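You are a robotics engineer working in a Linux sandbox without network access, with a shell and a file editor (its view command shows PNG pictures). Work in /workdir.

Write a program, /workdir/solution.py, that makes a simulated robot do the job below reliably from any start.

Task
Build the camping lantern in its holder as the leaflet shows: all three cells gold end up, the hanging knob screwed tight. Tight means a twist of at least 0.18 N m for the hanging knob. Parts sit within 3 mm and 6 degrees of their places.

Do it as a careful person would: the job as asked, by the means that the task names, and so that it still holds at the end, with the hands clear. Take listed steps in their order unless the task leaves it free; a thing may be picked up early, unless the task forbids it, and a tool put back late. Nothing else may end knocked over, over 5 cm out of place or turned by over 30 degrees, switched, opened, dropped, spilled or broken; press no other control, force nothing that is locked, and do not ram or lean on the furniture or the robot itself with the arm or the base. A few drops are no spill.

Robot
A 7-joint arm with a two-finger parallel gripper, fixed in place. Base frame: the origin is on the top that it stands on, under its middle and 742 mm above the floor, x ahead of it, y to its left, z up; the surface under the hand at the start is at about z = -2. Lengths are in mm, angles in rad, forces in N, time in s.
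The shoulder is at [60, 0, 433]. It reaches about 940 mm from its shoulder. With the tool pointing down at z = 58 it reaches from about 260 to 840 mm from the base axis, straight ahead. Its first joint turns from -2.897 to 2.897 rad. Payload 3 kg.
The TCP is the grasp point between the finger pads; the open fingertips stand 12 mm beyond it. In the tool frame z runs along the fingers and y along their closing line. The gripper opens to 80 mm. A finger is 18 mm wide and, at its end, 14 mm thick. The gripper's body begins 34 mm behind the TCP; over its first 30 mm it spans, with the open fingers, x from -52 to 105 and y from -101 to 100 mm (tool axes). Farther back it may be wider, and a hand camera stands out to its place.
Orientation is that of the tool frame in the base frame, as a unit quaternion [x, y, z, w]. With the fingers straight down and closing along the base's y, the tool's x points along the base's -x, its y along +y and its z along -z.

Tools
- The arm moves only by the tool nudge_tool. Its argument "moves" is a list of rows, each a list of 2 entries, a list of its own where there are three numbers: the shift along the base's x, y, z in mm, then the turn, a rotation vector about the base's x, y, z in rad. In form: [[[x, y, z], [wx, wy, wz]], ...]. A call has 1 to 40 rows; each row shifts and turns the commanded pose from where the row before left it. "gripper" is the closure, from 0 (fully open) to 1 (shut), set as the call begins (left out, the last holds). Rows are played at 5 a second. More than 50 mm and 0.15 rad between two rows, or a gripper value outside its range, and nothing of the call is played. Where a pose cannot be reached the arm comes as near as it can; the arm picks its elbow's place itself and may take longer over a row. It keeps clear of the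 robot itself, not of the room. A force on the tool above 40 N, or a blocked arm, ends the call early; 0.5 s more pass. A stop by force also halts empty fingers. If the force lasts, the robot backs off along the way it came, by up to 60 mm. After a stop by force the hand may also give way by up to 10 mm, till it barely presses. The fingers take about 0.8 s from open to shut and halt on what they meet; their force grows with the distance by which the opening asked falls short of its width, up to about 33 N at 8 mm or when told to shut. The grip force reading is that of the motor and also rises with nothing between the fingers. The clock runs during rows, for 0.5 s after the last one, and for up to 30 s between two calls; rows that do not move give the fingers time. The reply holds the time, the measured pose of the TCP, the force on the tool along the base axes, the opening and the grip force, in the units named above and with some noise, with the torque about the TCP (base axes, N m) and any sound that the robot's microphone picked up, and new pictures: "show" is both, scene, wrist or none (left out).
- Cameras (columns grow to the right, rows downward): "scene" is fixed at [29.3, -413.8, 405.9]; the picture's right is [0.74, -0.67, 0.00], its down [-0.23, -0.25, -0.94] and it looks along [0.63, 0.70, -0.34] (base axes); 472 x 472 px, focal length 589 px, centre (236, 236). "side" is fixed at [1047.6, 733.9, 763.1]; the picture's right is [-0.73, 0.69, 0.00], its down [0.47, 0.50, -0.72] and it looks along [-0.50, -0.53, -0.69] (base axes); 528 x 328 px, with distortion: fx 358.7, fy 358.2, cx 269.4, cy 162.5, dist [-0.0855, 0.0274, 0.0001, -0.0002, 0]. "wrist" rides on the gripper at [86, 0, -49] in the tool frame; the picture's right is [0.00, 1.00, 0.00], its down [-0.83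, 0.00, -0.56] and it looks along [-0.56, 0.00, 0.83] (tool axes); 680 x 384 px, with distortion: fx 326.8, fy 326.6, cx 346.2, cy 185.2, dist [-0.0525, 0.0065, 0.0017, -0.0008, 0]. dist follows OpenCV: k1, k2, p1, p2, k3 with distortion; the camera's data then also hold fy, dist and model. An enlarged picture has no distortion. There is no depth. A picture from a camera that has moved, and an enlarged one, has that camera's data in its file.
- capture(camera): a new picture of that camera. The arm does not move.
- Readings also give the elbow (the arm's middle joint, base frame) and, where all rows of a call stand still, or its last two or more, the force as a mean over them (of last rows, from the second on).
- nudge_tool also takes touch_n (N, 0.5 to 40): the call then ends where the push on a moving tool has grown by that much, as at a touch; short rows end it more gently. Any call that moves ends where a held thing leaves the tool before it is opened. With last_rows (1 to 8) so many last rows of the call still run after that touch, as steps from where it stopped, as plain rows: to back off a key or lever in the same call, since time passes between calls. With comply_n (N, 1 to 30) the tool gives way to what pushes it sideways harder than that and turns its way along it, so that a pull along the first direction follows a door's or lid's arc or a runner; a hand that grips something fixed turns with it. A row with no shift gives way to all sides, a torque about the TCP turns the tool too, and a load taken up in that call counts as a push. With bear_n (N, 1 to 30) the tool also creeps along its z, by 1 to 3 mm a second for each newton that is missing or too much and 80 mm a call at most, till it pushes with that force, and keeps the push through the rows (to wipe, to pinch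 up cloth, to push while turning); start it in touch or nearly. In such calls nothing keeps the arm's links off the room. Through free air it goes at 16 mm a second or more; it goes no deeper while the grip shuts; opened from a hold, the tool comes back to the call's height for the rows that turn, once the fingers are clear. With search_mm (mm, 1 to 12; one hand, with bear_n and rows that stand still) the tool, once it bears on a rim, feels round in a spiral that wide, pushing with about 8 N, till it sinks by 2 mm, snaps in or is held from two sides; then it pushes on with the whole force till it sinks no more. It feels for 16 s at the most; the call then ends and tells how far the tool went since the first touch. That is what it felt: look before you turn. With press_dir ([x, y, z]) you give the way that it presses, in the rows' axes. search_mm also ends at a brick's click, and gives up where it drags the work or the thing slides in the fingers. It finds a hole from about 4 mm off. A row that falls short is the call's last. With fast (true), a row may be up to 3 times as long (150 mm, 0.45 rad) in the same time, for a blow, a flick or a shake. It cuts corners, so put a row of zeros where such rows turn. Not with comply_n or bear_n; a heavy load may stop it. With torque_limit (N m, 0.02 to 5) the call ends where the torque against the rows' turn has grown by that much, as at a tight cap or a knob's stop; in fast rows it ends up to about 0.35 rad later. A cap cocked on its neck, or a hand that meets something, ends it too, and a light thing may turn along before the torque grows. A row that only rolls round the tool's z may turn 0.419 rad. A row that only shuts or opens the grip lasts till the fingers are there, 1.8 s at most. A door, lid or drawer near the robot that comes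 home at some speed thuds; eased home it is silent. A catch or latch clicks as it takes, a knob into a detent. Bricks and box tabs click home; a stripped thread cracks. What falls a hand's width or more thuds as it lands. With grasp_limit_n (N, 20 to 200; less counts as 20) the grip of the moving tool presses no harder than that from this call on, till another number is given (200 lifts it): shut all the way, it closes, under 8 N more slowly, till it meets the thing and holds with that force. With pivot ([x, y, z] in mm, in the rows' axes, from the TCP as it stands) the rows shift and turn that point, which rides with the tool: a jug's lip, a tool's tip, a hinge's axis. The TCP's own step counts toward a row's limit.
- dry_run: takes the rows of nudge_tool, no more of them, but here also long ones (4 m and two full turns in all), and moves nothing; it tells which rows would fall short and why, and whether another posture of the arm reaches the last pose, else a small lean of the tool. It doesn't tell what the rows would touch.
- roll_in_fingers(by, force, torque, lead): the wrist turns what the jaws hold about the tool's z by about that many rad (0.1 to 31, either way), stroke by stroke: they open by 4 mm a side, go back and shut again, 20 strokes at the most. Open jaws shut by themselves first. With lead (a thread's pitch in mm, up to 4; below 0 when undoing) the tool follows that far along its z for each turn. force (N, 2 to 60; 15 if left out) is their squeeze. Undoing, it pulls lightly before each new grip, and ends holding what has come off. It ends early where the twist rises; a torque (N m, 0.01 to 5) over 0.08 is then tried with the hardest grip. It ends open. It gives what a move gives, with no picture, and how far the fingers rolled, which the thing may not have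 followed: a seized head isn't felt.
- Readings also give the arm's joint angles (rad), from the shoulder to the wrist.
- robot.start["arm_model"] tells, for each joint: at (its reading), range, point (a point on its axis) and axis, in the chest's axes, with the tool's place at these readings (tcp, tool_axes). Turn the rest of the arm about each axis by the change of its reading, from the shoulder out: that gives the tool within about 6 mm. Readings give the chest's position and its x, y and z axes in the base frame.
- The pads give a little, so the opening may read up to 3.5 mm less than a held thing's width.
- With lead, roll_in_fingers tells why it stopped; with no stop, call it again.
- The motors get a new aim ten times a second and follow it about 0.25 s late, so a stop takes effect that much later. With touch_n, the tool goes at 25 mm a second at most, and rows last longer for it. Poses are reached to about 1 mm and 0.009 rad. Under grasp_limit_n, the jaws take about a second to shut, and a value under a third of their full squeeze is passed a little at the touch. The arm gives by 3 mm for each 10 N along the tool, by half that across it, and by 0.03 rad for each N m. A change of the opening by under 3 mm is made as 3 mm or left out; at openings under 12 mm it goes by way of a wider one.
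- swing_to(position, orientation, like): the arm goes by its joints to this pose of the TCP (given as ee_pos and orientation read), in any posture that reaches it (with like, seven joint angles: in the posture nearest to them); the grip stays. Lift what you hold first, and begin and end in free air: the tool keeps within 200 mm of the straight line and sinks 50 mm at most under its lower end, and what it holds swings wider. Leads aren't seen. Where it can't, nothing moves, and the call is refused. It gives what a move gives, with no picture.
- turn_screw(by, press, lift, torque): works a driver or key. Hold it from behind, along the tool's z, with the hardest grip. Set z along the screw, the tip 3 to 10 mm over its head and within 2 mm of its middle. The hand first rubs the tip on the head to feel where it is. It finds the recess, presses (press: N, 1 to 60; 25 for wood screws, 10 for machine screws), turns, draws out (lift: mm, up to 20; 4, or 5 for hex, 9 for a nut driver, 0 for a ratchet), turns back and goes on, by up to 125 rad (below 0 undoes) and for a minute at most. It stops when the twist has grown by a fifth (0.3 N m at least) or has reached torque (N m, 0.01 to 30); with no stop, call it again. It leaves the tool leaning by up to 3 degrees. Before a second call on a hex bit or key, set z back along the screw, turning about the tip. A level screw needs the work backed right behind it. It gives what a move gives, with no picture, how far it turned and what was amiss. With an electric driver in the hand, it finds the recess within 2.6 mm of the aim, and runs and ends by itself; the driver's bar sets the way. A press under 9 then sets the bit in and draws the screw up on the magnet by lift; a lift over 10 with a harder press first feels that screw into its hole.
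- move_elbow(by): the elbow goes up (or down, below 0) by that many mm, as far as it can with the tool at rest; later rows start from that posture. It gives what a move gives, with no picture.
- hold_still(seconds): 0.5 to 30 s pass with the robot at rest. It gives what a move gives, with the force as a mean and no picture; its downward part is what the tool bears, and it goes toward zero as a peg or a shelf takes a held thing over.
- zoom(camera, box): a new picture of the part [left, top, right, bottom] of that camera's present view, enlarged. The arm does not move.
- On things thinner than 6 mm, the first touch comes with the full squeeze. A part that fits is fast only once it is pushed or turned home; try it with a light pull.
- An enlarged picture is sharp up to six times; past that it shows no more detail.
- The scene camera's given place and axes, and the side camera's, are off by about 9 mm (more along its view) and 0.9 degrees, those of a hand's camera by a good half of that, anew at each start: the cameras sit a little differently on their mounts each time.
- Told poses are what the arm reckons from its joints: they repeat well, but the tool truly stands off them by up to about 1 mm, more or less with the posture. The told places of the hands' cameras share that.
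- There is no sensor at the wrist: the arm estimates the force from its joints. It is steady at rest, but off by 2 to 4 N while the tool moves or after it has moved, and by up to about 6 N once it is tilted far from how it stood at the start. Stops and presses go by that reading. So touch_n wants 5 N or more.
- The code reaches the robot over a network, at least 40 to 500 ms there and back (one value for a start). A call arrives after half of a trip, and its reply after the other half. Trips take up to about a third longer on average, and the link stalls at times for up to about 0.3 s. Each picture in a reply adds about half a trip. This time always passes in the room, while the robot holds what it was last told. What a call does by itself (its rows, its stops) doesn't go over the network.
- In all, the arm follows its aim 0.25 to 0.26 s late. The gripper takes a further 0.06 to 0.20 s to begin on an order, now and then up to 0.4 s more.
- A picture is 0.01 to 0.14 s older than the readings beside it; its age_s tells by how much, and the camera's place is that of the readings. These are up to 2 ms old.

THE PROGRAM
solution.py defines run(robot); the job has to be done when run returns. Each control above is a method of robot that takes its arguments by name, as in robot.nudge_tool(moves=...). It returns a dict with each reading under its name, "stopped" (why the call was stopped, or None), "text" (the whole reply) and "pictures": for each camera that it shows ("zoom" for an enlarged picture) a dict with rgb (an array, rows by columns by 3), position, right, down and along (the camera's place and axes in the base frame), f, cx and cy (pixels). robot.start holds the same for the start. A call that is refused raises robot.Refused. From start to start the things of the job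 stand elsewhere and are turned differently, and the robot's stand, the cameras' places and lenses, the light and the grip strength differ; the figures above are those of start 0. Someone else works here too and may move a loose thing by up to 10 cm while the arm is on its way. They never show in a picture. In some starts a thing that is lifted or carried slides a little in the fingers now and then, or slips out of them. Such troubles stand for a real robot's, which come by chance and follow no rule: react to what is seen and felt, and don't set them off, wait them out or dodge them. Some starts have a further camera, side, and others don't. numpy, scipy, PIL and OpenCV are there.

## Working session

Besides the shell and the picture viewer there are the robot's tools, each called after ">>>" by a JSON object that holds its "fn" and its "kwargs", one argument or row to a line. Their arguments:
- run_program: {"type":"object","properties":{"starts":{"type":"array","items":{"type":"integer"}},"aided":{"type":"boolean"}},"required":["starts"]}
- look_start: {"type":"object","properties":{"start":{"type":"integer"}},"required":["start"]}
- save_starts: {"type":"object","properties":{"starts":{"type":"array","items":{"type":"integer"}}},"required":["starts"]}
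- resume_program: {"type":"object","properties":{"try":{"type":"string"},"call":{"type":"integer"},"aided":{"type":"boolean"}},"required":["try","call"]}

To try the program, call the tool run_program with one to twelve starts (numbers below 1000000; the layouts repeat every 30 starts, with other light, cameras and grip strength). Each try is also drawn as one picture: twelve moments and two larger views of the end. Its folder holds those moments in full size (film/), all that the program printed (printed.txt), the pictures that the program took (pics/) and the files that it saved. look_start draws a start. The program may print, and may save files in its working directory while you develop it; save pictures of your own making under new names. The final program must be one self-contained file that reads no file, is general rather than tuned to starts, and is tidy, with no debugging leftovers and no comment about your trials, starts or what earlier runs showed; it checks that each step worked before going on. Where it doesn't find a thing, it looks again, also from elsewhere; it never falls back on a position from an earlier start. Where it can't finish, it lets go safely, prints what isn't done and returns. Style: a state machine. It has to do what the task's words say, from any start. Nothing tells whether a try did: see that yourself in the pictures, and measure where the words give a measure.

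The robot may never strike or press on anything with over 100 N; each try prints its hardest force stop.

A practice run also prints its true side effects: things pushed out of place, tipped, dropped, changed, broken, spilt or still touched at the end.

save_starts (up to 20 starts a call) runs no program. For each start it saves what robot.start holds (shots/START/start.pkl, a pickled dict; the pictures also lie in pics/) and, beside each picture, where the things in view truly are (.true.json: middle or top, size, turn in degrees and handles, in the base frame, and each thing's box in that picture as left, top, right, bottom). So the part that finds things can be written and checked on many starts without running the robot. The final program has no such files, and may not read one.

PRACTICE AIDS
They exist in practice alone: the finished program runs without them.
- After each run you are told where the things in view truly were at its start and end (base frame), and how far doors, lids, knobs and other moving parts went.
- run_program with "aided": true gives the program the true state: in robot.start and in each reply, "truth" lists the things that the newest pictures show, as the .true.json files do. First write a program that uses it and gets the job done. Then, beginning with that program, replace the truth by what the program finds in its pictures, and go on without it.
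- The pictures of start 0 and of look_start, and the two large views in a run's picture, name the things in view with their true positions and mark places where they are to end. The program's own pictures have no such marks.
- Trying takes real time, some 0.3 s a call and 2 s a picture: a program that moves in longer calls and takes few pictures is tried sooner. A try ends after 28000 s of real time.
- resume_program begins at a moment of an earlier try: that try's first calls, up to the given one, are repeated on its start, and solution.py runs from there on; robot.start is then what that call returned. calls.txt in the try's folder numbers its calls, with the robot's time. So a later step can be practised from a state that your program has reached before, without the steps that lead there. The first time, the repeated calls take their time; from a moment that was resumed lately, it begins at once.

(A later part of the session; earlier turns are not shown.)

```bash
cd /workdir && cat src/i_*
```

```text
# ---------------------------------------------------------------- the job

TIGHT = 0.36            # N m on the knob; the task asks for 0.18 at least
THREAD_LEAD = 1.0
SQUEEZE = 4.0           # how far under a part's width the fingers aim
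SEATED = 2.5            # how far over its seat a part may show and count as home
MOST_TROUBLES, MOST_STEPS = 11, 90      # for each part


class Job:
    """The state machine. Each state is a method that does one step and returns the next state."""

    def __init__(self, robot):
        self.robot, self.arm = robot, Arm(robot)
        self.bench = Bench(self.arm)
        self.scout = Scout(self.arm, self.bench)
        self.part = None        # the part in work
        self.held = None        # its pose in the tool frame, while the hand has it
        self.width = 0.0        # and its width between the pads
        self.reach = None       # the plan for its grip or its fitting
        self.seat = None        # where the part that is due is to go
        self.tight = False      # whether the knob has taken the full twist
        self.troubles = self.steps = 0

    def run(self):
        state = self.find_holder
        while state and self.troubles <= MOST_TROUBLES and self.steps <= MOST_STEPS:
            note('STATE', state.__name__)
            state = self.attempt(state)
        self.finish()

    def attempt(self, state):
        self.steps += 1
        try:
            return state()
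        except (Trouble, self.robot.Refused) as trouble:
            print(f"{state.__name__}: {trouble}")
            note('TROUBLE', trouble)
            self.troubles += getattr(trouble, "weight", 1)
            return self.recover

    @property
    def due(self):
        """The kind of part that is to go on next."""
        return ORDER[len(self.bench.fitted)]

    def approach(self):
        if not self.bench.go(self.reach, Part(self.part.kind, self.held).hulls(0) if self.held else []):
            raise Trouble("the arm has no free way")

    def descend(self, goal):
        """Goes on from the approach where nothing should be met; if something is, that posture is avoided."""
        if not self.arm.feel(goal, 8, 4.5):
            self.arm.failed.append(self.reach.posture)
            raise Trouble(f"the way down is not free ({self.arm.stopped})", weight=3 if self.arm.leant else 1)

    def has_part(self):
        return self.held is not None and abs(self.arm.gap - self.width) < SQUEEZE - 1.5

    def check_hold(self):
        """Measures how the part sits in the fingers; False if the camera cannot tell."""
        if not self.has_part():
            raise Trouble(f"the {self.part.kind.name} has left the fingers")
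        seen = self.scout.held_pose(self.part.kind, self.held)
        self.held = seen or self.held
        return seen is not None

    def height_over(self, place):
        return (self.arm.pose @ self.held).p[2] - place[2]

    def over(self, place, height):
        """The tool's pose that has the held part upright at that height over the place."""
        return holding(self.held, place + height * UP, azimuth_and_lean(self.reach.pose.R)[0])

    # ---- states

    def find_holder(self):
        pictures = self.robot.start["pictures"]
        places = [spot_base(View(pictures[camera])) for camera in ("scene", "side", "wrist") if camera in pictures]
        for place in [place for place in places if place is not None] + list(550 * heading(np.arange(2, -2, -0.7))):
            if self.scout.sight_base(place):
                self.scout.calibrate(HIGH_VIEWS)
                return self.find_leaflet
        raise Trouble("the lantern base is nowhere to be seen")

    def find_leaflet(self):
        """Once the leaflet's place is known, the hand can go low for more views of the base."""
        views = list(self.scout.survey_views(self.scout.around(NEAR_AIMS[2::-1])))
        self.bench.leaflet = spot_leaflet(views, self.bench.base.p)
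        note('LEAFLET', self.bench.leaflet and self.bench.leaflet.p)
        if self.bench.leaflet:
            self.scout.calibrate(LOW_VIEWS)
        return self.survey

    def survey(self):
        """Looks for the missing parts: on the lantern, where the hand was, round the holder, and farther off."""
        bench, scout = self.bench, self.scout
        here = [bench.under(self.arm.pose.p)] if self.part else []
        rounds = [(here + scout.around(NEAR_AIMS + FAR_AIMS), [spot_standing, spot_lying, spot_upturned])]
        self.arm.set_gap(FULL_GAP)
        if self.part:
            scout.scan_base()
        else:
            rounds.insert(0, (scout.around(NEAR_AIMS), [spot_standing]))
        for places, spot in rounds:
            for view in scout.survey_views(places):
                scout.scan(view, spot)
                if not any(map(bench.missing, ORDER)):
                    return self.choose
        if any(part.kind is self.due for part in bench.loose):
            return self.choose
        raise Trouble(f"no {self.due.name} is to be seen", weight=6)

    def choose(self):
        """Chooses the part to take: the one that is due, unless another stands in the way of that."""
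        bench, kind = self.bench, self.due
        grips = {part: bench.plan_grip(part) for part in bench.loose if part.kind is kind}
        if not grips:
            return self.survey
        self.seat = bench.next_seat(kind)
        fit = bench.plan_fit(kind, kind.held(kind.lean), self.seat)
        note('CHOOSE', kind.name, [(round(g.cost, 1), len(g.blockers)) for g in grips.values()], fit.cost, len(fit.blockers))
        if fit.cost == np.inf:
            print(f"the hand cannot get at the place of the {kind.name}")
            return None
        in_way = list(filter(bench.is_perched, bench.loose)) + fit.blockers
        part = min(grips, key=lambda part: grips[part].effort - CLEARING_COST * (part in in_way))
        self.part = next((other for other in grips[part].blockers + in_way if other is not part), part)
        return self.inspect

    def inspect(self):
        """Looks whether the part and its neighbours are still where they were, and plans the grip."""
        before = list(self.bench.loose)
        self.arm.set_gap(FULL_GAP)
        if self.scout.look_at(self.part.middle, 380):
            self.scout.scan(self.arm.picture(), [spot_standing])
        if len(self.bench.loose) < len(before):
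            return self.survey
        if self.bench.loose != before:
            return self.choose
        parts = [self.part] + self.bench.plan_grip(self.part).blockers
        for part in parts[::-1] if self.part.kind is self.due else parts:
            self.reach = self.bench.plan_grip(part, at_once=True)
            if self.reach.free:
                self.part = part
                return self.grip
        self.bench.loose = [part for part in self.bench.loose if part not in parts]     # to be looked for anew
        raise Trouble(f"the hand cannot get at the {self.part.kind.name}", weight=3)

    def grip(self):
        """Comes down astride the part, with a last look just over it, shuts the fingers and lifts."""
        arm, part, kind, goal = self.arm, self.part, self.part.kind, self.reach.pose
        way, held = way_out(goal), goal.inverse() @ part.pose
        depth = np.vstack(part.hulls(0))[:, 2].max() - goal(np.vstack(finger_pieces(0, 100)))[:, 2].min()
        note('GRIP', kind.name, part.pose.p, np.array(azimuth_and_lean(goal.R)), self.reach.cost, self.reach.posture)
        self.width = self.reach.width
        arm.set_gap(opening(self.width))
        self.approach()
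        self.descend(goal.shifted((depth + 22) * way))
        self.bench.loose.remove(part)
        if not self.scout.confirm(part):
            raise Trouble(f"the {kind.name} is no longer where it was")
        goal = part.pose @ held.inverse()
        if np.linalg.norm(turn_between(self.reach.pose.R, goal.R)) > 0.25:      # it rests in another way
            self.bench.loose.append(part)
            return self.choose
        self.descend(goal.shifted((depth + 8) * way))
        self.descend(goal)
        arm.set_gap(self.width - SQUEEZE)
        self.held = arm.pose.inverse() @ part.pose
        if not self.has_part():
            raise Trouble(f"the fingers did not meet the {kind.name} as they should")
        arm.withdraw()
        self.check_hold()
        if kind is self.due:
            return self.carry
        self.bench.cleared.append(part.pose.p)
        return self.set_down

    def set_down(self):
        """Puts the held part down at a free place, upright if it can be, and easy to take again."""
        arm, kind = self.arm, self.part.kind
        self.check_hold()
        self.reach, planned = self.bench.plan_rest(kind, self.held), self.held
        if not self.reach.free:
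            raise Trouble(f"there is no free place for the {kind.name}")
        note('SETDOWN', kind.name, self.reach.pose.p, self.reach.cost)
        self.approach()
        self.check_hold()
        if slid(planned, self.held) > 4:
            return self.set_down
        rest = self.reach.pose.shifted(-HOVER * UP)
        self.descend(rest.shifted(12 * UP))
        arm.feel(rest.shifted(-8 * UP), 6, 2)
        self.part.settle(rest @ planned)
        self.bench.loose.append(self.part)
        self.held = None
        arm.set_gap(opening(self.width))
        arm.withdraw()
        return self.choose

    def carry(self):
        """Takes the part over its seat, and sees how it sits in the fingers there."""
        kind, planned = self.part.kind, self.held
        self.reach = self.bench.plan_fit(kind, self.held, self.seat)
        note('FIT', kind.name, self.reach.cost, len(self.reach.blockers), self.reach.posture)
        if not self.reach.free or not kind.leans[0] < azimuth_and_lean(self.reach.pose.R)[1] < kind.leans[1]:
            return self.set_down
        self.approach()
        if not self.check_hold():
            raise Trouble(f"the {kind.name} does not show in the fingers as it should")
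        return self.carry if slid(planned, self.held) > 3 else self.insert

    def insert(self):
        """Lowers the part by touch; where it keeps catching on the way, the hand feels round for the opening."""
        arm, kind, seat, planned = self.arm, self.part.kind, self.seat, self.held
        mouth = kind.entry - kind.seat
        if kind is not CELL:
            arm.move(self.over(seat, ROD_HEIGHT + 16 - kind.seat), 5)
        if kind.entry < ROD_HEIGHT:
            self.descend(self.over(seat, mouth + 14))
            self.check_hold()
        for _ in range(3):
            if slid(planned, self.held) > 4:
                return self.carry
            arm.feel(self.over(seat, max(min(mouth + 5, self.height_over(seat)), 0)), 7, 3)
            for searching in (False, False, True):
                if searching:
                    arm.follow([arm.aim] * 3, bear_n=8, search_mm=3, press_dir=[0, 0, -1])
                else:
                    arm.feel(self.over(seat, -kind.press), 6, 2.5)
                note('  SEARCH' if searching else '  DOWN', kind.name, (arm.pose @ self.held).p - seat)
                if not self.has_part() or self.height_over(seat) < kind.short:
                    return self.release
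            arm.move(arm.aim.shifted(6 * UP), 3)
            self.check_hold()
        raise Trouble(f"the {kind.name} did not go home")

    def release(self):
        self.held = None
        self.arm.set_gap(max(self.width + 8, self.arm.gap))
        self.arm.move(self.arm.aim.shifted(55 * UP), 15)
        return self.verify

    def verify(self):
        """Looks whether the part sits where it should."""
        kind = self.part.kind
        height = self.scout.height_over(kind, self.seat)
        note('VERIFY', kind.name, height)
        if height is None or height < -SEATED:
            raise Trouble(f"the {kind.name} is not in its place")
        self.part.pose = Pose(self.seat + height * UP)
        if kind is KNOB and not (self.tight and height < SEATED):
            return self.screw
        if height > SEATED:
            self.bench.loose.append(self.part)
            raise Trouble(f"the {kind.name} sits {height:.0f} mm too high")
        self.bench.fitted.append(Part(kind, Pose(self.seat)))
        self.arm.withdraw()
        self.troubles = self.steps = 0
        return self.stand_clear if kind is KNOB else self.choose

    def screw(self):
        """Turns the knob, from straight above, till it is tight; one that has jammed is backed off first."""
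        arm, held = self.arm, KNOB.held(0)
        self.reach = self.bench.plan_fit(KNOB, held, self.part.pose.p)
        if not self.reach.free:
            raise Trouble("the hand cannot get over the knob")
        arm.set_gap(opening(KNOB.width))
        self.approach()
        self.descend(self.reach.pose.shifted(-HOVER * UP))
        if self.tight:
            arm.roll(by=-7, force=30, lead=-THREAD_LEAD)
        self.tight = False
        for _ in range(6):
            arm.roll(by=25, force=20, lead=THREAD_LEAD, torque=TIGHT)
            if "torque asked for" in (arm.stopped or ""):
                self.tight = True
                break
        self.troubles += 2
        return self.release

    def stand_clear(self):
        self.scout.look_at(self.bench.base.p, 490)

    def recover(self):
        """Gets the hand clear after trouble."""
        if self.has_part():
            self.arm.withdraw()
            return self.set_down
        lost, self.held = self.held is not None, None
        if lost:
            self.arm.set_gap(self.width + 8)
        self.arm.withdraw()
        if lost and self.part.kind is self.due and level_distance(self.arm.pose.p, self.seat) < 80:
            return self.verify
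        return self.survey if self.bench.base else self.find_holder

    def let_go(self):
        """The last resort: lowers the held part till it rests on whatever is under it."""
        self.arm.feel(self.arm.aim.shifted((self.bench.table - self.arm.aim.p[2]) * UP))
        self.held = None
        self.arm.set_gap(opening(self.width))
        self.arm.withdraw()

    def finish(self):
        """Leaves the hand empty and clear, and tells what is not done."""
        state = self.attempt(self.recover)
        for _ in range(6):
            if state in (self.recover, self.set_down):
                state = self.attempt(state)
        if self.has_part():
            self.attempt(self.let_go)
        left = [kind.name for kind in ORDER[len(self.bench.fitted):]]
        print("Not done: " + ", ".join(left) if left else "The lantern is built.")


def run(robot):
    Job(robot).run()
```

```bash
cd /workdir && grep -n "def height_over" -A32 src/[a-h]_*; grep -h "VERIFY" runs/04[0-7]_*/log.txt | awk '{k=$(NF-1); v=$NF; print k, v}' | sort -k1,1 -k2,2g | awk '{a[$1]=a[$1]" "substr($2,1,5)} END{for(k in a) print k":"a[k]}'
```

```text
src/h_scout.py:150:    def height_over(self, kind, seat):
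src/h_scout.py-151-        """How far over its seat a part that was let go sits; None if it does not show there."""
src/h_scout.py-152-        shape = CELL_HEAD if kind is CELL else kind
src/h_scout.py-153-        for again in (False, True):
src/h_scout.py-154-            if again:
src/h_scout.py-155-                self.look_at(seat + kind.height * UP, 240, slants=(0.6, 0.5, 0.4))
src/h_scout.py-156-            view = self.close_up(Part(kind, Pose(seat)))
src/h_scout.py-157-            pose, fit = best_fit(view, shape, [Pose(seat + 3 * UP)], [1.5, 1.5, 8, 0, 0, 0])
src/h_scout.py-158-            show(view, kind, pose, fit, Pose(seat))
src/h_scout.py-159-            if fit.match > 0.4 and fit.seen > 0.4:
src/h_scout.py-160-                return pose.p[2] - seat[2]
src/h_scout.py-161-        return None
src/h_scout.py-162-
src/h_scout.py-163-
cell: None None None None None None None None None None None None None None None None None None None None None None None None None None None None None None None None None None None None None None None None None None None None None None None None None None None None None None None None None None None None None None None None None None None None None None -2.31 -2.26 -2.08 -2.04 -1.85 -1.7 -1.69 -1.4 -1.39 -1.35 -1.33 -1.21 -1.17 -1.15 -1.13 -1.1 -1.02 -1.02 -1.01 -1.0 -0.98 -0.95 -0.94 -0.94 -0.9 -0.86 -0.86 -0.85 -0.85 -0.84 -0.83 -0.75 -0.75 -0.75 -0.73 -0.72 -0.72 -0.72 -0.69 -0.69 -0.68 -0.66 -0.65 -0.65 -0.64 -0.64 -0.63 -0.61 -0.59 -0.58 -0.55 -0.55 -0.55 -0.54 -0.52 -0.5 -0.5 -0.46 -0.45 -0.45 -0.44 -0.43 -0.43 -0.41 -0.4 -0.39 -0.37 -0.34 -0.34 -0.33 -0.28 -0.25 -0.24 -0.24 -0.24 -0.19 -0.16 -0.13 -0.11 -0.1 -0.09 -0.06 0.0 0.11 0.12 0.3
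tube: -0.92 -0.36 -0.06 0.02 0.08 0.41
globe: -1.11 -0.93 -0.57 -0.45 -0.36 -0.05
deck: -0.79 -0.62 -0.42 -0.38 -0.13 0.16
knob: -1.45 -1.31 -0.91 -0.8 -0.73 -0.72 4.8 4.86 4.93 5.15 5.15 5.3
hood: -0.74 -0.72 -0.59 -0.44 -0.39 -0.01
```

```bash
cd /workdir && sed -i 's/if height is None or height < -SEATED:/if height is None or height < -2 * SEATED:/' src/i_job.py && ./final.sh && awk 'length>120' solution.py | wc -l; grep -nE "note\(|show\(|pickle|truth|open\(|imwrite|save" solution.py; cp solution.py /tmp/final_v4.py; rm -rf /tmp/src_v10; cp -r src /tmp/src_v10; python3 -m pyflakes solution.py 2>&1 | head; diff /tmp/final_v3.py solution.py
```

```text
1761 solution.py
0
python3.13: No module named pyflakes
502,503c502,503
< def refine(views, shape, place, x, spread):
<     """Moves the outline onto the nearest edges in all the views, by robust least squares."""
---
> def refine(view, shape, place, x, spread):
>     """Moves the outline onto the nearest edges, by robust least squares."""
505,508c505,508
<         traces = [Trace(view, shape, place(x, view), reach) for view in views]
<         noise = np.concatenate([np.full(len(t.points), max(0.6, 0.2 * reach * t.scale)) for t in traces])
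<         slopes = np.vstack([t.slopes(place, x, spread) for t in traces]) / noise[:, None]
<         offset, strength = np.hstack([t.peaks() for t in traces])
---
>         trace = Trace(view, shape, place(x, view), reach)
>         noise = max(0.6, 0.2 * reach * trace.scale)
>         slopes = trace.slopes(place, x, spread) / noise
>         offset, strength = trace.peaks()
517c517
<     return Fit(x, good.sum() / max(len(good), 10), len(good) / max(sum(t.expected for t in traces), 1))
---
>     return Fit(x, good.sum() / max(len(good), 10), len(good) / max(trace.expected, 1))
542c542
<     fit = refine([view], shape, place, x, spread)
---
>     fit = refine(view, shape, place, x, spread)
591c591
<     """The camera's mount and the base's pose that explain the base's pose in each of the views."""
---
>     """The camera's mount and the base's pose that explain its pose in each view; and the worst view's miss (mm)."""
607,608c607
<     fit = refine(views, BASE, place, x, spread)
<     return small_pose(fit.x), base(fit.x), fit
---
>     return small_pose(x), base(x), max(np.abs(t.shift(place(x, t.view))).mean() / t.scale for t in traces)
1335c1334
<         base, fit = best_fit(view, BASE, [Pose(place)], [16, 16, 20, 0, 0, 0])
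---
>         base, fit = best_fit(view, BASE, [Pose(place)], [20, 20, 32, 0, 0, 0])
1349,1350c1348,1349
<                 seen, fit = fit_pose(view, BASE, base, [16, 16, 16, 0, 0, 0.13])
<                 if fit.match > 0.5:
---
>                 seen, fit = fit_pose(view, BASE, base, [24, 24, 24, 0, 0, 0.13])
>                 if fit.match > 0.7:
1352,1353c1351,1352
<         mount, base, fit = calibrate(*zip(*self.sightings))
<         if len(self.sightings) < 4 or fit.match < 0.7:
---
>         mount, base, miss = calibrate(*zip(*self.sightings))
>         if len(self.sightings) < 4 or miss > 1.8:
1429c1428
<         pose, fit = best_fit(view, kind, [tool @ held], [1.5, 1.5, 1, 0, 0, 0], tool)
---
>         pose, fit = best_fit(view, kind, [tool @ held], [1.5, 3, 1, 0, 0, 0], tool)
1433c1432
<                 other, other_fit = best_fit(view, kind, starts, [slide, 2, slide, 0.03, 0.14, 0], tool)
---
>                 other, other_fit = best_fit(view, kind, starts, [slide, 3, slide, 0.03, 0.14, 0], tool)
1436c1435,1437
<         return tool.inverse() @ pose if fit.match > 0.5 and fit.seen > 0.3 else None
---
>         seen = tool.inverse() @ pose
>         seen = seen.shifted(Part(kind, seen).middle * [0, -1, 0])       # the pads hold it midway between them
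>         return seen if fit.match > 0.5 and fit.seen > 0.3 else None
1691c1692
<         if height is None or height < -SEATED:
---
>         if height is None or height < -2 * SEATED:
```

>>> {"fn": "run_program", "kwargs": {
  "starts": [132,133,134,135,136,137,138,139,140,141,142,143]
}}

```text
start 132: the program ran to its end; ended at 853 s after 398 calls; force stops 0; side effects: none; picture: runs/048_start132/film.png
truly, at the start (base frame, mm): large cell middle [442.0, 27.0, 25.0], turned -162.0 degrees; large cell middle [394.0, 274.0, 25.0], turned -31.0 degrees; large cell middle [417.0, 127.0, 25.0], turned -21.0 degrees; lamp deck middle [318.0, 274.0, 45.0], turned 91.0 degrees; diffuser tube middle [811.0, -69.0, 33.0], turned 112.0 degrees; lantern globe middle [684.0, 245.0, 35.0], turned -92.0 degrees; lantern hood middle [866.0, 141.0, 10.0], turned -34.0 degrees; hanging knob middle [815.0, 20.0, 17.0], turned -29.0 degrees; lantern base middle [570.0, 130.0, 93.0], turned -4.0 degrees; lantern leaflet middle [666.0, 422.0, 133.0], turned -7.0 degrees
truly, at the end (base frame, mm): large cell middle [552.0, 143.0, 45.0], turned 31.0 degrees; large cell middle [568.0, 109.0, 45.0], turned -80.0 degrees; large cell middle [589.0, 140.0, 45.0], turned 70.0 degrees; lamp deck middle [571.0, 130.0, 99.0], turned 63.0 degrees; diffuser tube middle [570.0, 130.0, 109.0], turned 125.0 degrees; lantern globe middle [571.0, 130.0, 111.0], turned -108.0 degrees; lantern hood middle [570.0, 130.0, 156.0], turned 85.0 degrees; hanging knob middle [570.0, 130.0, 183.0], turned -30.0 degrees; lantern base middle [570.0, 130.0, 93.0], turned -5.0 degrees; lantern leaflet middle [666.0, 422.0, 133.0], turned -7.0 degrees
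insert: the hanging knob did not go home
The lantern is built.

start 133: the program ran to its end; ended at 810 s after 441 calls; force stops 0; side effects: none; picture: runs/048_start133/film.png
truly, at the start (base frame, mm): large cell middle [428.0, 369.0, 21.0], turned 94.0 degrees; large cell middle [310.0, 209.0, 21.0], turned -87.0 degrees; large cell middle [299.0, 273.0, 21.0], turned -29.0 degrees; lamp deck middle [339.0, 102.0, 41.0], turned 165.0 degrees; diffuser tube middle [740.0, 156.0, 29.0], turned 146.0 degrees; lantern globe middle [580.0, 373.0, 31.0], turned 80.0 degrees; lantern hood middle [747.0, 256.0, 6.0], turned -111.0 degrees; hanging knob middle [595.0, 151.0, 13.0], turned -86.0 degrees; lantern base middle [470.0, 252.0, 89.0], turned 7.0 degrees; lantern leaflet middle [511.0, 563.0, 128.0], turned 9.0 degrees
truly, at the end (base frame, mm): large cell middle [472.0, 230.0, 41.0], turned -160.0 degrees; large cell middle [487.0, 264.0, 41.0], turned -170.0 degrees; large cell middle [450.0, 260.0, 41.0], turned 86.0 degrees; lamp deck middle [469.0, 252.0, 95.0], turned -29.0 degrees; diffuser tube middle [469.0, 251.0, 105.0], turned 165.0 degrees; lantern globe middle [468.0, 252.0, 106.0], turned 81.0 degrees; lantern hood middle [470.0, 251.0, 151.0], turned -91.0 degrees; hanging knob middle [470.0, 252.0, 178.0], turned -136.0 degrees; lantern base middle [470.0, 252.0, 89.0], turned 8.0 degrees; lantern leaflet middle [511.0, 563.0, 128.0], turned 9.0 degrees
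grip: the way up ended early (stopped in row 5: the held thing left the tool; the commanded pose is now the measured one)
grip: the way up ended early (stopped in row 7: the held thing left the tool; the commanded pose is now the measured one)
The lantern is built.

start 134: the program ran to its end; ended at 704 s after 353 calls; force stops 1, the hardest at 40 N; side effects: none; picture: runs/048_start134/film.png
truly, at the start (base frame, mm): large cell middle [415.0, 598.0, 19.0], turned 61.0 degrees; large cell middle [539.0, 685.0, 19.0], turned 164.0 degrees; large cell middle [496.0, 444.0, 19.0], turned 177.0 degrees; lamp deck middle [590.0, 574.0, 39.0], turned -3.0 degrees; diffuser tube middle [363.0, 687.0, 28.0], turned -32.0 degrees; lantern globe middle [153.0, 435.0, 29.0], turned -159.0 degrees; lantern hood middle [217.0, 296.0, 4.0], turned -23.0 degrees; hanging knob middle [62.0, 528.0, 11.0], turned 29.0 degrees; lantern leaflet middle [600.0, 277.0, 127.0], turned -148.0 degrees; lantern base middle [338.0, 494.0, 88.0], turned -140.0 degrees
truly, at the end (base frame, mm): large cell middle [331.0, 474.0, 39.0], turned 19.0 degrees; large cell middle [359.0, 497.0, 39.0], turned -95.0 degrees; large cell middle [325.0, 509.0, 39.0], turned -90.0 degrees; lamp deck middle [338.0, 493.0, 93.0], turned -2.0 degrees; diffuser tube middle [338.0, 492.0, 104.0], turned -30.0 degrees; lantern globe middle [338.0, 492.0, 105.0], turned -174.0 degrees; lantern hood middle [338.0, 493.0, 150.0], turned -22.0 degrees; hanging knob middle [338.0, 493.0, 177.0], turned -35.0 degrees; lantern base middle [338.0, 493.0, 88.0], turned -140.0 degrees
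The lantern is built.

start 135: the program ran to its end; ended at 801 s after 359 calls; force stops 0; side effects: none; picture: runs/048_start135/film.png
truly, at the start (base frame, mm): large cell middle [457.0, 568.0, 22.0], turned -19.0 degrees; large cell middle [22.0, 304.0, 22.0], turned -74.0 degrees; large cell middle [93.0, 519.0, 22.0], turned -31.0 degrees; lamp deck middle [-5.0, 425.0, 42.0], turned -61.0 degrees; diffuser tube middle [361.0, 466.0, 31.0], turned 146.0 degrees; lantern globe middle [187.0, 411.0, 32.0], turned -110.0 degrees; lantern hood middle [346.0, 715.0, 7.0], turned 42.0 degrees; hanging knob middle [363.0, 585.0, 14.0], turned -69.0 degrees
truly, at the end (base frame, mm): large cell middle [220.0, 551.0, 42.0], turned -138.0 degrees; large cell middle [245.0, 578.0, 42.0], turned -132.0 degrees; large cell middle [256.0, 543.0, 42.0], turned -135.0 degrees; lamp deck middle [241.0, 558.0, 96.0], turned -93.0 degrees; diffuser tube middle [242.0, 558.0, 107.0], turned 159.0 degrees; lantern globe middle [242.0, 557.0, 108.0], turned -126.0 degrees; lantern hood middle [241.0, 557.0, 153.0], turned 40.0 degrees; hanging knob middle [241.0, 557.0, 180.0], turned -119.0 degrees; lantern base middle [241.0, 557.0, 91.0], turned 48.0 degrees; lantern leaflet middle [3.0, 752.0, 130.0], turned 55.0 degrees
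grip: the globe is no longer where it was
The lantern is built.

start 136: the program ran to its end; ended at 731 s after 362 calls; force stops 0; side effects: none; picture: runs/048_start136/film.png
truly, at the start (base frame, mm): large cell middle [225.0, 566.0, 16.0], turned -12.0 degrees; large cell middle [294.0, 659.0, 16.0], turned 95.0 degrees; large cell middle [403.0, 518.0, 16.0], turned -154.0 degrees; lamp deck middle [616.0, 647.0, 36.0], turned -165.0 degrees; diffuser tube middle [98.0, 309.0, 24.0], turned -160.0 degrees; lantern globe middle [381.0, 373.0, 26.0], turned -60.0 degrees; lantern hood middle [220.0, 252.0, 1.0], turned -122.0 degrees; hanging knob middle [-14.0, 317.0, 8.0], turned -29.0 degrees; lantern base middle [262.0, 438.0, 84.0], turned -135.0 degrees
truly, at the end (base frame, mm): large cell middle [282.0, 443.0, 36.0], turned -78.0 degrees; large cell middle [248.0, 453.0, 36.0], turned -127.0 degrees; large cell middle [257.0, 417.0, 36.0], turned 120.0 degrees; lamp deck middle [263.0, 438.0, 90.0], turned 59.0 degrees; diffuser tube middle [262.0, 437.0, 100.0], turned -174.0 degrees; lantern globe middle [263.0, 438.0, 102.0], turned -45.0 degrees; lantern hood middle [262.0, 437.0, 147.0], turned -125.0 degrees; hanging knob middle [262.0, 438.0, 174.0], turned -109.0 degrees; lantern base middle [262.0, 438.0, 84.0], turned -135.0 degrees
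carry: a swing ended early (the held thing left the tool; the commanded pose is now the measured one)
The lantern is built.

start 137: the program ran to its end; ended at 711 s after 360 calls; force stops 0; side effects: none; picture: runs/048_start137/film.png
truly, at the start (base frame, mm): large cell middle [191.0, 440.0, 23.0], turned 72.0 degrees; large cell middle [340.0, 728.0, 23.0], turned -167.0 degrees; large cell middle [191.0, 681.0, 23.0], turned -89.0 degrees; lamp deck middle [237.0, 807.0, 43.0], turned 63.0 degrees; diffuser tube middle [385.0, 562.0, 31.0], turned -50.0 degrees; lantern globe middle [285.0, 388.0, 33.0], turned 166.0 degrees; lantern hood middle [268.0, 261.0, 8.0], turned -53.0 degrees; hanging knob middle [73.0, 438.0, 15.0], turned 104.0 degrees; lantern leaflet middle [564.0, 541.0, 130.0], turned -87.0 degrees; lantern base middle [244.0, 562.0, 91.0], turned -88.0 degrees
truly, at the end (base frame, mm): large cell middle [223.0, 562.0, 43.0], turned 81.0 degrees; large cell middle [256.0, 545.0, 43.0], turned -138.0 degrees; large cell middle [254.0, 581.0, 43.0], turned 133.0 degrees; lamp deck middle [243.0, 563.0, 97.0], turned -87.0 degrees; diffuser tube middle [244.0, 563.0, 107.0], turned -34.0 degrees; lantern globe middle [243.0, 562.0, 109.0], turned 177.0 degrees; lantern hood middle [244.0, 563.0, 154.0], turned -17.0 degrees; hanging knob middle [244.0, 562.0, 181.0], turned 38.0 degrees; lantern base middle [244.0, 562.0, 91.0], turned -87.0 degrees; lantern leaflet middle [564.0, 541.0, 130.0], turned -87.0 degrees
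grip: the way up ended early (stopped in row 5: the held thing left the tool; the commanded pose is now the measured one)
The lantern is built.

start 138: the program ran to its end; ended at 610 s after 322 calls; force stops 0; side effects: none; picture: runs/048_start138/film.png
truly, at the start (base frame, mm): large cell middle [257.0, 658.0, 17.0], turned 111.0 degrees; large cell middle [367.0, 626.0, 17.0], turned -35.0 degrees; large cell middle [368.0, 478.0, 17.0], turned -128.0 degrees; lamp deck middle [435.0, 674.0, 38.0], turned -144.0 degrees; diffuser tube middle [168.0, 597.0, 26.0], turned -11.0 degrees; lantern globe middle [15.0, 588.0, 27.0], turned 24.0 degrees; lantern hood middle [51.0, 322.0, 2.0], turned -25.0 degrees; hanging knob middle [42.0, 471.0, 9.0], turned -149.0 degrees; lantern base middle [222.0, 513.0, 86.0], turned -139.0 degrees
truly, at the end (base frame, mm): large cell middle [242.0, 518.0, 37.0], turned 153.0 degrees; large cell middle [207.0, 529.0, 37.0], turned 159.0 degrees; large cell middle [216.0, 493.0, 37.0], turned 102.0 degrees; lamp deck middle [222.0, 513.0, 92.0], turned -128.0 degrees; diffuser tube middle [221.0, 513.0, 102.0], turned -5.0 degrees; lantern globe middle [222.0, 513.0, 103.0], turned -6.0 degrees; lantern hood middle [222.0, 513.0, 148.0], turned -39.0 degrees; hanging knob middle [222.0, 513.0, 175.0], turned 148.0 degrees; lantern base middle [222.0, 513.0, 86.0], turned -138.0 degrees
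The lantern is built.

start 139: the program ran to its end; ended at 868 s after 436 calls; force stops 0; side effects: none; picture: runs/048_start139/film.png
truly, at the start (base frame, mm): large cell middle [379.0, 188.0, 18.0], turned -34.0 degrees; large cell middle [275.0, 285.0, 18.0], turned 168.0 degrees; large cell middle [246.0, 385.0, 18.0], turned 36.0 degrees; lamp deck middle [318.0, 70.0, 38.0], turned -51.0 degrees; diffuser tube middle [694.0, 357.0, 26.0], turned -19.0 degrees; lantern globe middle [476.0, 466.0, 28.0], turned -24.0 degrees; lantern hood middle [622.0, 148.0, 3.0], turned -134.0 degrees; hanging knob middle [465.0, 150.0, 10.0], turned -172.0 degrees; lantern base middle [440.0, 283.0, 86.0], turned 2.0 degrees
truly, at the end (base frame, mm): large cell middle [442.0, 263.0, 38.0], turned -48.0 degrees; large cell middle [458.0, 295.0, 38.0], turned -21.0 degrees; large cell middle [421.0, 293.0, 38.0], turned 144.0 degrees; lamp deck middle [440.0, 283.0, 92.0], turned 115.0 degrees; diffuser tube middle [439.0, 283.0, 102.0], turned -18.0 degrees; lantern globe middle [440.0, 284.0, 104.0], turned -37.0 degrees; lantern hood middle [441.0, 283.0, 149.0], turned -117.0 degrees; hanging knob middle [440.0, 283.0, 176.0], turned 158.0 degrees; lantern base middle [440.0, 283.0, 86.0], turned 3.0 degrees
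grip: the way up ended early (stopped in row 4: the held thing left the tool; the commanded pose is now the measured one)
grip: the way up ended early (stopped in row 5: the held thing left the tool; the commanded pose is now the measured one)
The lantern is built.

start 140: the program ran to its end; ended at 830 s after 386 calls; force stops 0; side effects: none; picture: runs/048_start140/film.png
truly, at the start (base frame, mm): large cell middle [384.0, 236.0, 23.0], turned -59.0 degrees; large cell middle [748.0, 362.0, 23.0], turned -63.0 degrees; large cell middle [728.0, 201.0, 23.0], turned -123.0 degrees; lamp deck middle [564.0, 374.0, 43.0], turned 25.0 degrees; diffuser tube middle [335.0, 48.0, 32.0], turned -144.0 degrees; lantern globe middle [412.0, 109.0, 33.0], turned -66.0 degrees; lantern hood middle [660.0, 111.0, 8.0], turned -171.0 degrees; hanging knob middle [241.0, 140.0, 15.0], turned 113.0 degrees; lantern leaflet middle [608.0, -95.0, 131.0], turned -175.0 degrees
truly, at the end (base frame, mm): large cell middle [595.0, 250.0, 43.0], turned -37.0 degrees; large cell middle [613.0, 218.0, 43.0], turned -19.0 degrees; large cell middle [577.0, 219.0, 43.0], turned 172.0 degrees; lamp deck middle [595.0, 229.0, 97.0], turned 9.0 degrees; diffuser tube middle [595.0, 229.0, 107.0], turned 0.0 degrees; lantern globe middle [595.0, 229.0, 109.0], turned -65.0 degrees; lantern hood middle [595.0, 229.0, 154.0], turned -172.0 degrees; hanging knob middle [595.0, 229.0, 181.0], turned -161.0 degrees; lantern base middle [595.0, 229.0, 92.0], turned 180.0 degrees
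grip: the way up ended early (stopped in row 7: the held thing left the tool; the commanded pose is now the measured one)
The lantern is built.

start 141: the program ran to its end; ended at 670 s after 399 calls; force stops 1, the hardest at 40 N; side effects: hl cell2 on the floor; picture: runs/048_start141/film.png
truly, at the start (base frame, mm): large cell middle [393.0, 149.0, 23.0], turned 69.0 degrees; large cell middle [215.0, 46.0, 23.0], turned 25.0 degrees; large cell middle [376.0, 287.0, 23.0], turned 176.0 degrees; lamp deck middle [251.0, 201.0, 43.0], turned 169.0 degrees; diffuser tube middle [622.0, 263.0, 32.0], turned -2.0 degrees; lantern globe middle [738.0, 265.0, 33.0], turned 96.0 degrees; lantern hood middle [691.0, 160.0, 8.0], turned -99.0 degrees; hanging knob middle [663.0, -52.0, 15.0], turned 23.0 degrees; lantern base middle [514.0, 163.0, 92.0], turned -4.0 degrees; lantern leaflet middle [490.0, 497.0, 131.0], turned 2.0 degrees
truly, at the end (base frame, mm): large cell middle [512.0, 141.0, 43.0], turned 87.0 degrees; large cell middle [606.0, -393.0, -717.0], turned -150.0 degrees; large cell middle [496.0, 175.0, 43.0], turned -55.0 degrees; lamp deck middle [251.0, 201.0, 43.0], turned 169.0 degrees; diffuser tube middle [622.0, 263.0, 32.0], turned -2.0 degrees; lantern globe middle [738.0, 265.0, 33.0], turned 96.0 degrees; lantern hood middle [691.0, 160.0, 8.0], turned -99.0 degrees; hanging knob middle [663.0, -52.0, 15.0], turned 23.0 degrees
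carry: a swing ended early (the held thing left the tool; the commanded pose is now the measured one)
survey: no cell is to be seen
survey: no cell is to be seen
Not done: cell, lamp deck, diffuser tube, globe, hood, hanging knob

start 142: the program ran to its end; ended at 895 s after 431 calls; force stops 0; side effects: none; picture: runs/048_start142/film.png
truly, at the start (base frame, mm): large cell middle [296.0, -569.0, 18.0], turned 175.0 degrees; large cell middle [342.0, -761.0, 18.0], turned -164.0 degrees; large cell middle [94.0, -349.0, 18.0], turned -178.0 degrees; lamp deck middle [20.0, -785.0, 39.0], turned -14.0 degrees; diffuser tube middle [357.0, -326.0, 27.0], turned 168.0 degrees; lantern globe middle [163.0, -365.0, 28.0], turned 147.0 degrees; lantern hood middle [159.0, -205.0, 3.0], turned 75.0 degrees; hanging knob middle [240.0, -348.0, 10.0], turned 0.0 degrees; lantern base middle [172.0, -502.0, 87.0], turned 88.0 degrees
truly, at the end (base frame, mm): large cell middle [194.0, -503.0, 38.0], turned -104.0 degrees; large cell middle [162.0, -484.0, 38.0], turned -88.0 degrees; large cell middle [161.0, -521.0, 38.0], turned 13.0 degrees; lamp deck middle [172.0, -503.0, 93.0], turned 2.0 degrees; diffuser tube middle [172.0, -503.0, 103.0], turned 144.0 degrees; lantern globe middle [171.0, -502.0, 104.0], turned 117.0 degrees; lantern hood middle [173.0, -502.0, 149.0], turned 120.0 degrees; hanging knob middle [172.0, -502.0, 176.0], turned -48.0 degrees; lantern base middle [172.0, -502.0, 87.0], turned 89.0 degrees; lantern leaflet middle [-80.0, -440.0, 126.0], turned 77.0 degrees
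grip: the cell is no longer where it was
grip: the way up ended early (stopped in row 7: the held thing left the tool; the commanded pose is now the measured one)
The lantern is built.

start 143: the program ran to its end; ended at 776 s after 351 calls; force stops 0; side effects: none; picture: runs/048_start143/film.png
truly, at the start (base frame, mm): large cell middle [299.0, 546.0, 23.0], turned -85.0 degrees; large cell middle [463.0, 377.0, 23.0], turned -49.0 degrees; large cell middle [381.0, 491.0, 23.0], turned -126.0 degrees; lamp deck middle [458.0, 709.0, 44.0], turned 136.0 degrees; diffuser tube middle [249.0, 506.0, 32.0], turned 101.0 degrees; lantern globe middle [60.0, 422.0, 33.0], turned -1.0 degrees; lantern hood middle [231.0, 293.0, 8.0], turned 42.0 degrees; hanging knob middle [143.0, 372.0, 15.0], turned -126.0 degrees; lantern base middle [306.0, 407.0, 92.0], turned -141.0 degrees; lantern leaflet middle [521.0, 204.0, 131.0], turned -132.0 degrees
truly, at the end (base frame, mm): large cell middle [298.0, 387.0, 43.0], turned 126.0 degrees; large cell middle [327.0, 409.0, 43.0], turned -131.0 degrees; large cell middle [292.0, 424.0, 43.0], turned -26.0 degrees; lamp deck middle [306.0, 407.0, 98.0], turned 132.0 degrees; diffuser tube middle [306.0, 407.0, 108.0], turned 85.0 degrees; lantern globe middle [306.0, 407.0, 109.0], turned -32.0 degrees; lantern hood middle [305.0, 407.0, 154.0], turned 42.0 degrees; hanging knob middle [306.0, 407.0, 181.0], turned -171.0 degrees; lantern base middle [306.0, 407.0, 92.0], turned -142.0 degrees; lantern leaflet middle [521.0, 204.0, 131.0], turned -132.0 degrees
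grip: the way up ended early (stopped in row 5: the held thing left the tool; the commanded pose is now the measured one)
The lantern is built.
```

```bash
cd /workdir && ls runs/048_start141 runs/048_start134; for s in 134 141; do echo == $s; grep -n -iE "force|left the tool" runs/048_start$s/calls.txt | cut -c1-260 | head; done; sed -n 1,5p runs/048_start141/calls.txt | cut -c1-250
```

```text
runs/048_start134:
calls.txt
film
film.png
pics
printed.txt
solution.py

runs/048_start141:
calls.txt
film
film.png
pics
printed.txt
solution.py
== 134
== 141
1 2.5 s swing_to
2 3.6 s hold_still
3 3.7 s zoom
4 3.8 s zoom
5 6.4 s swing_to
```

View /workdir/runs/048_start141/film.png

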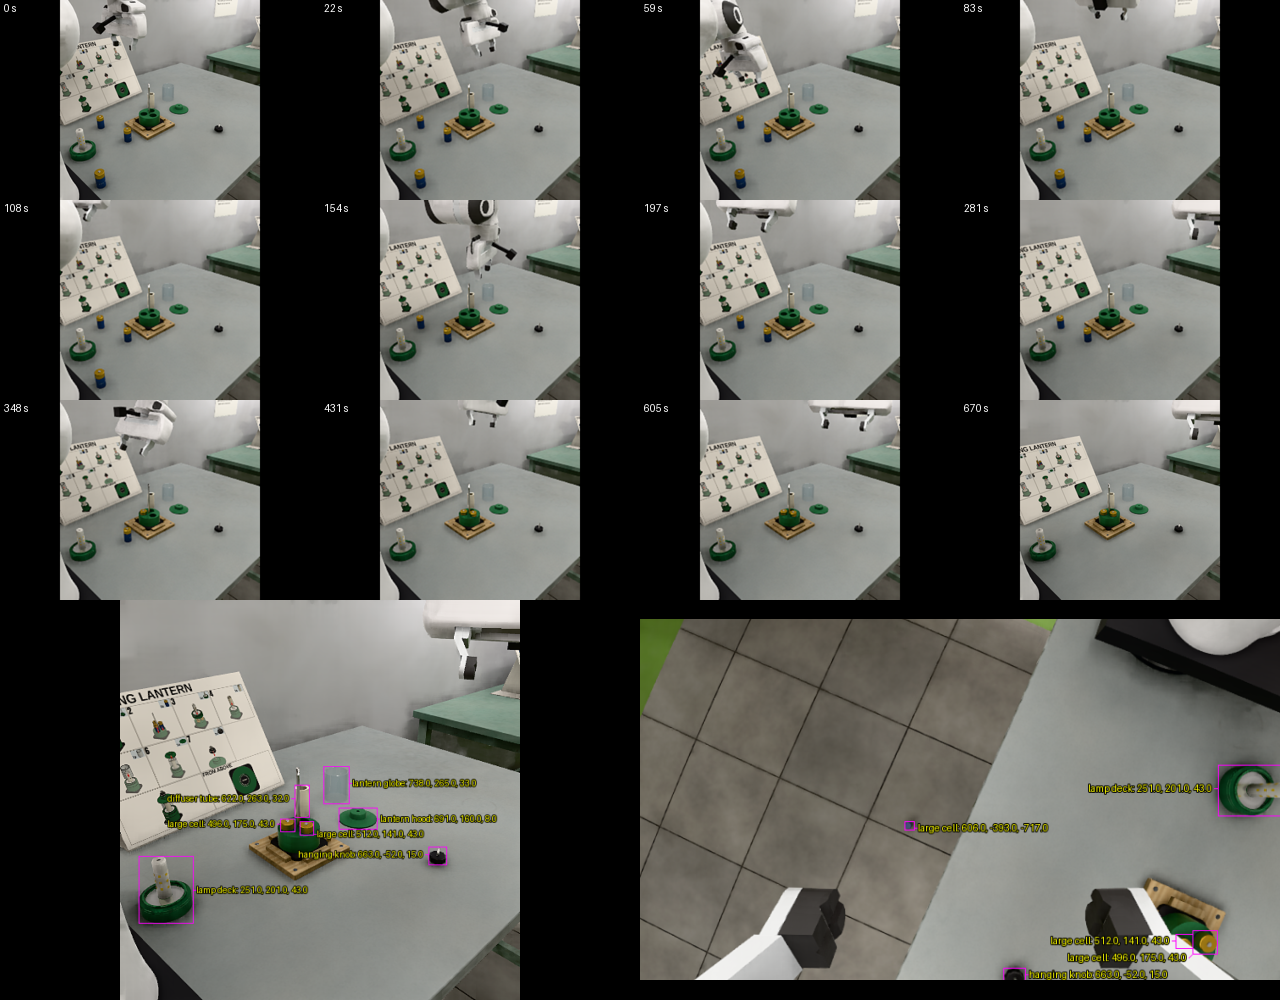

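```bash
cd /workdir && for s in 134 141; do echo == $s; awk 'NF>4' runs/048_start$s/calls.txt | cut -c1-200 | head -50; done
```

```text
== 134
== 141
```

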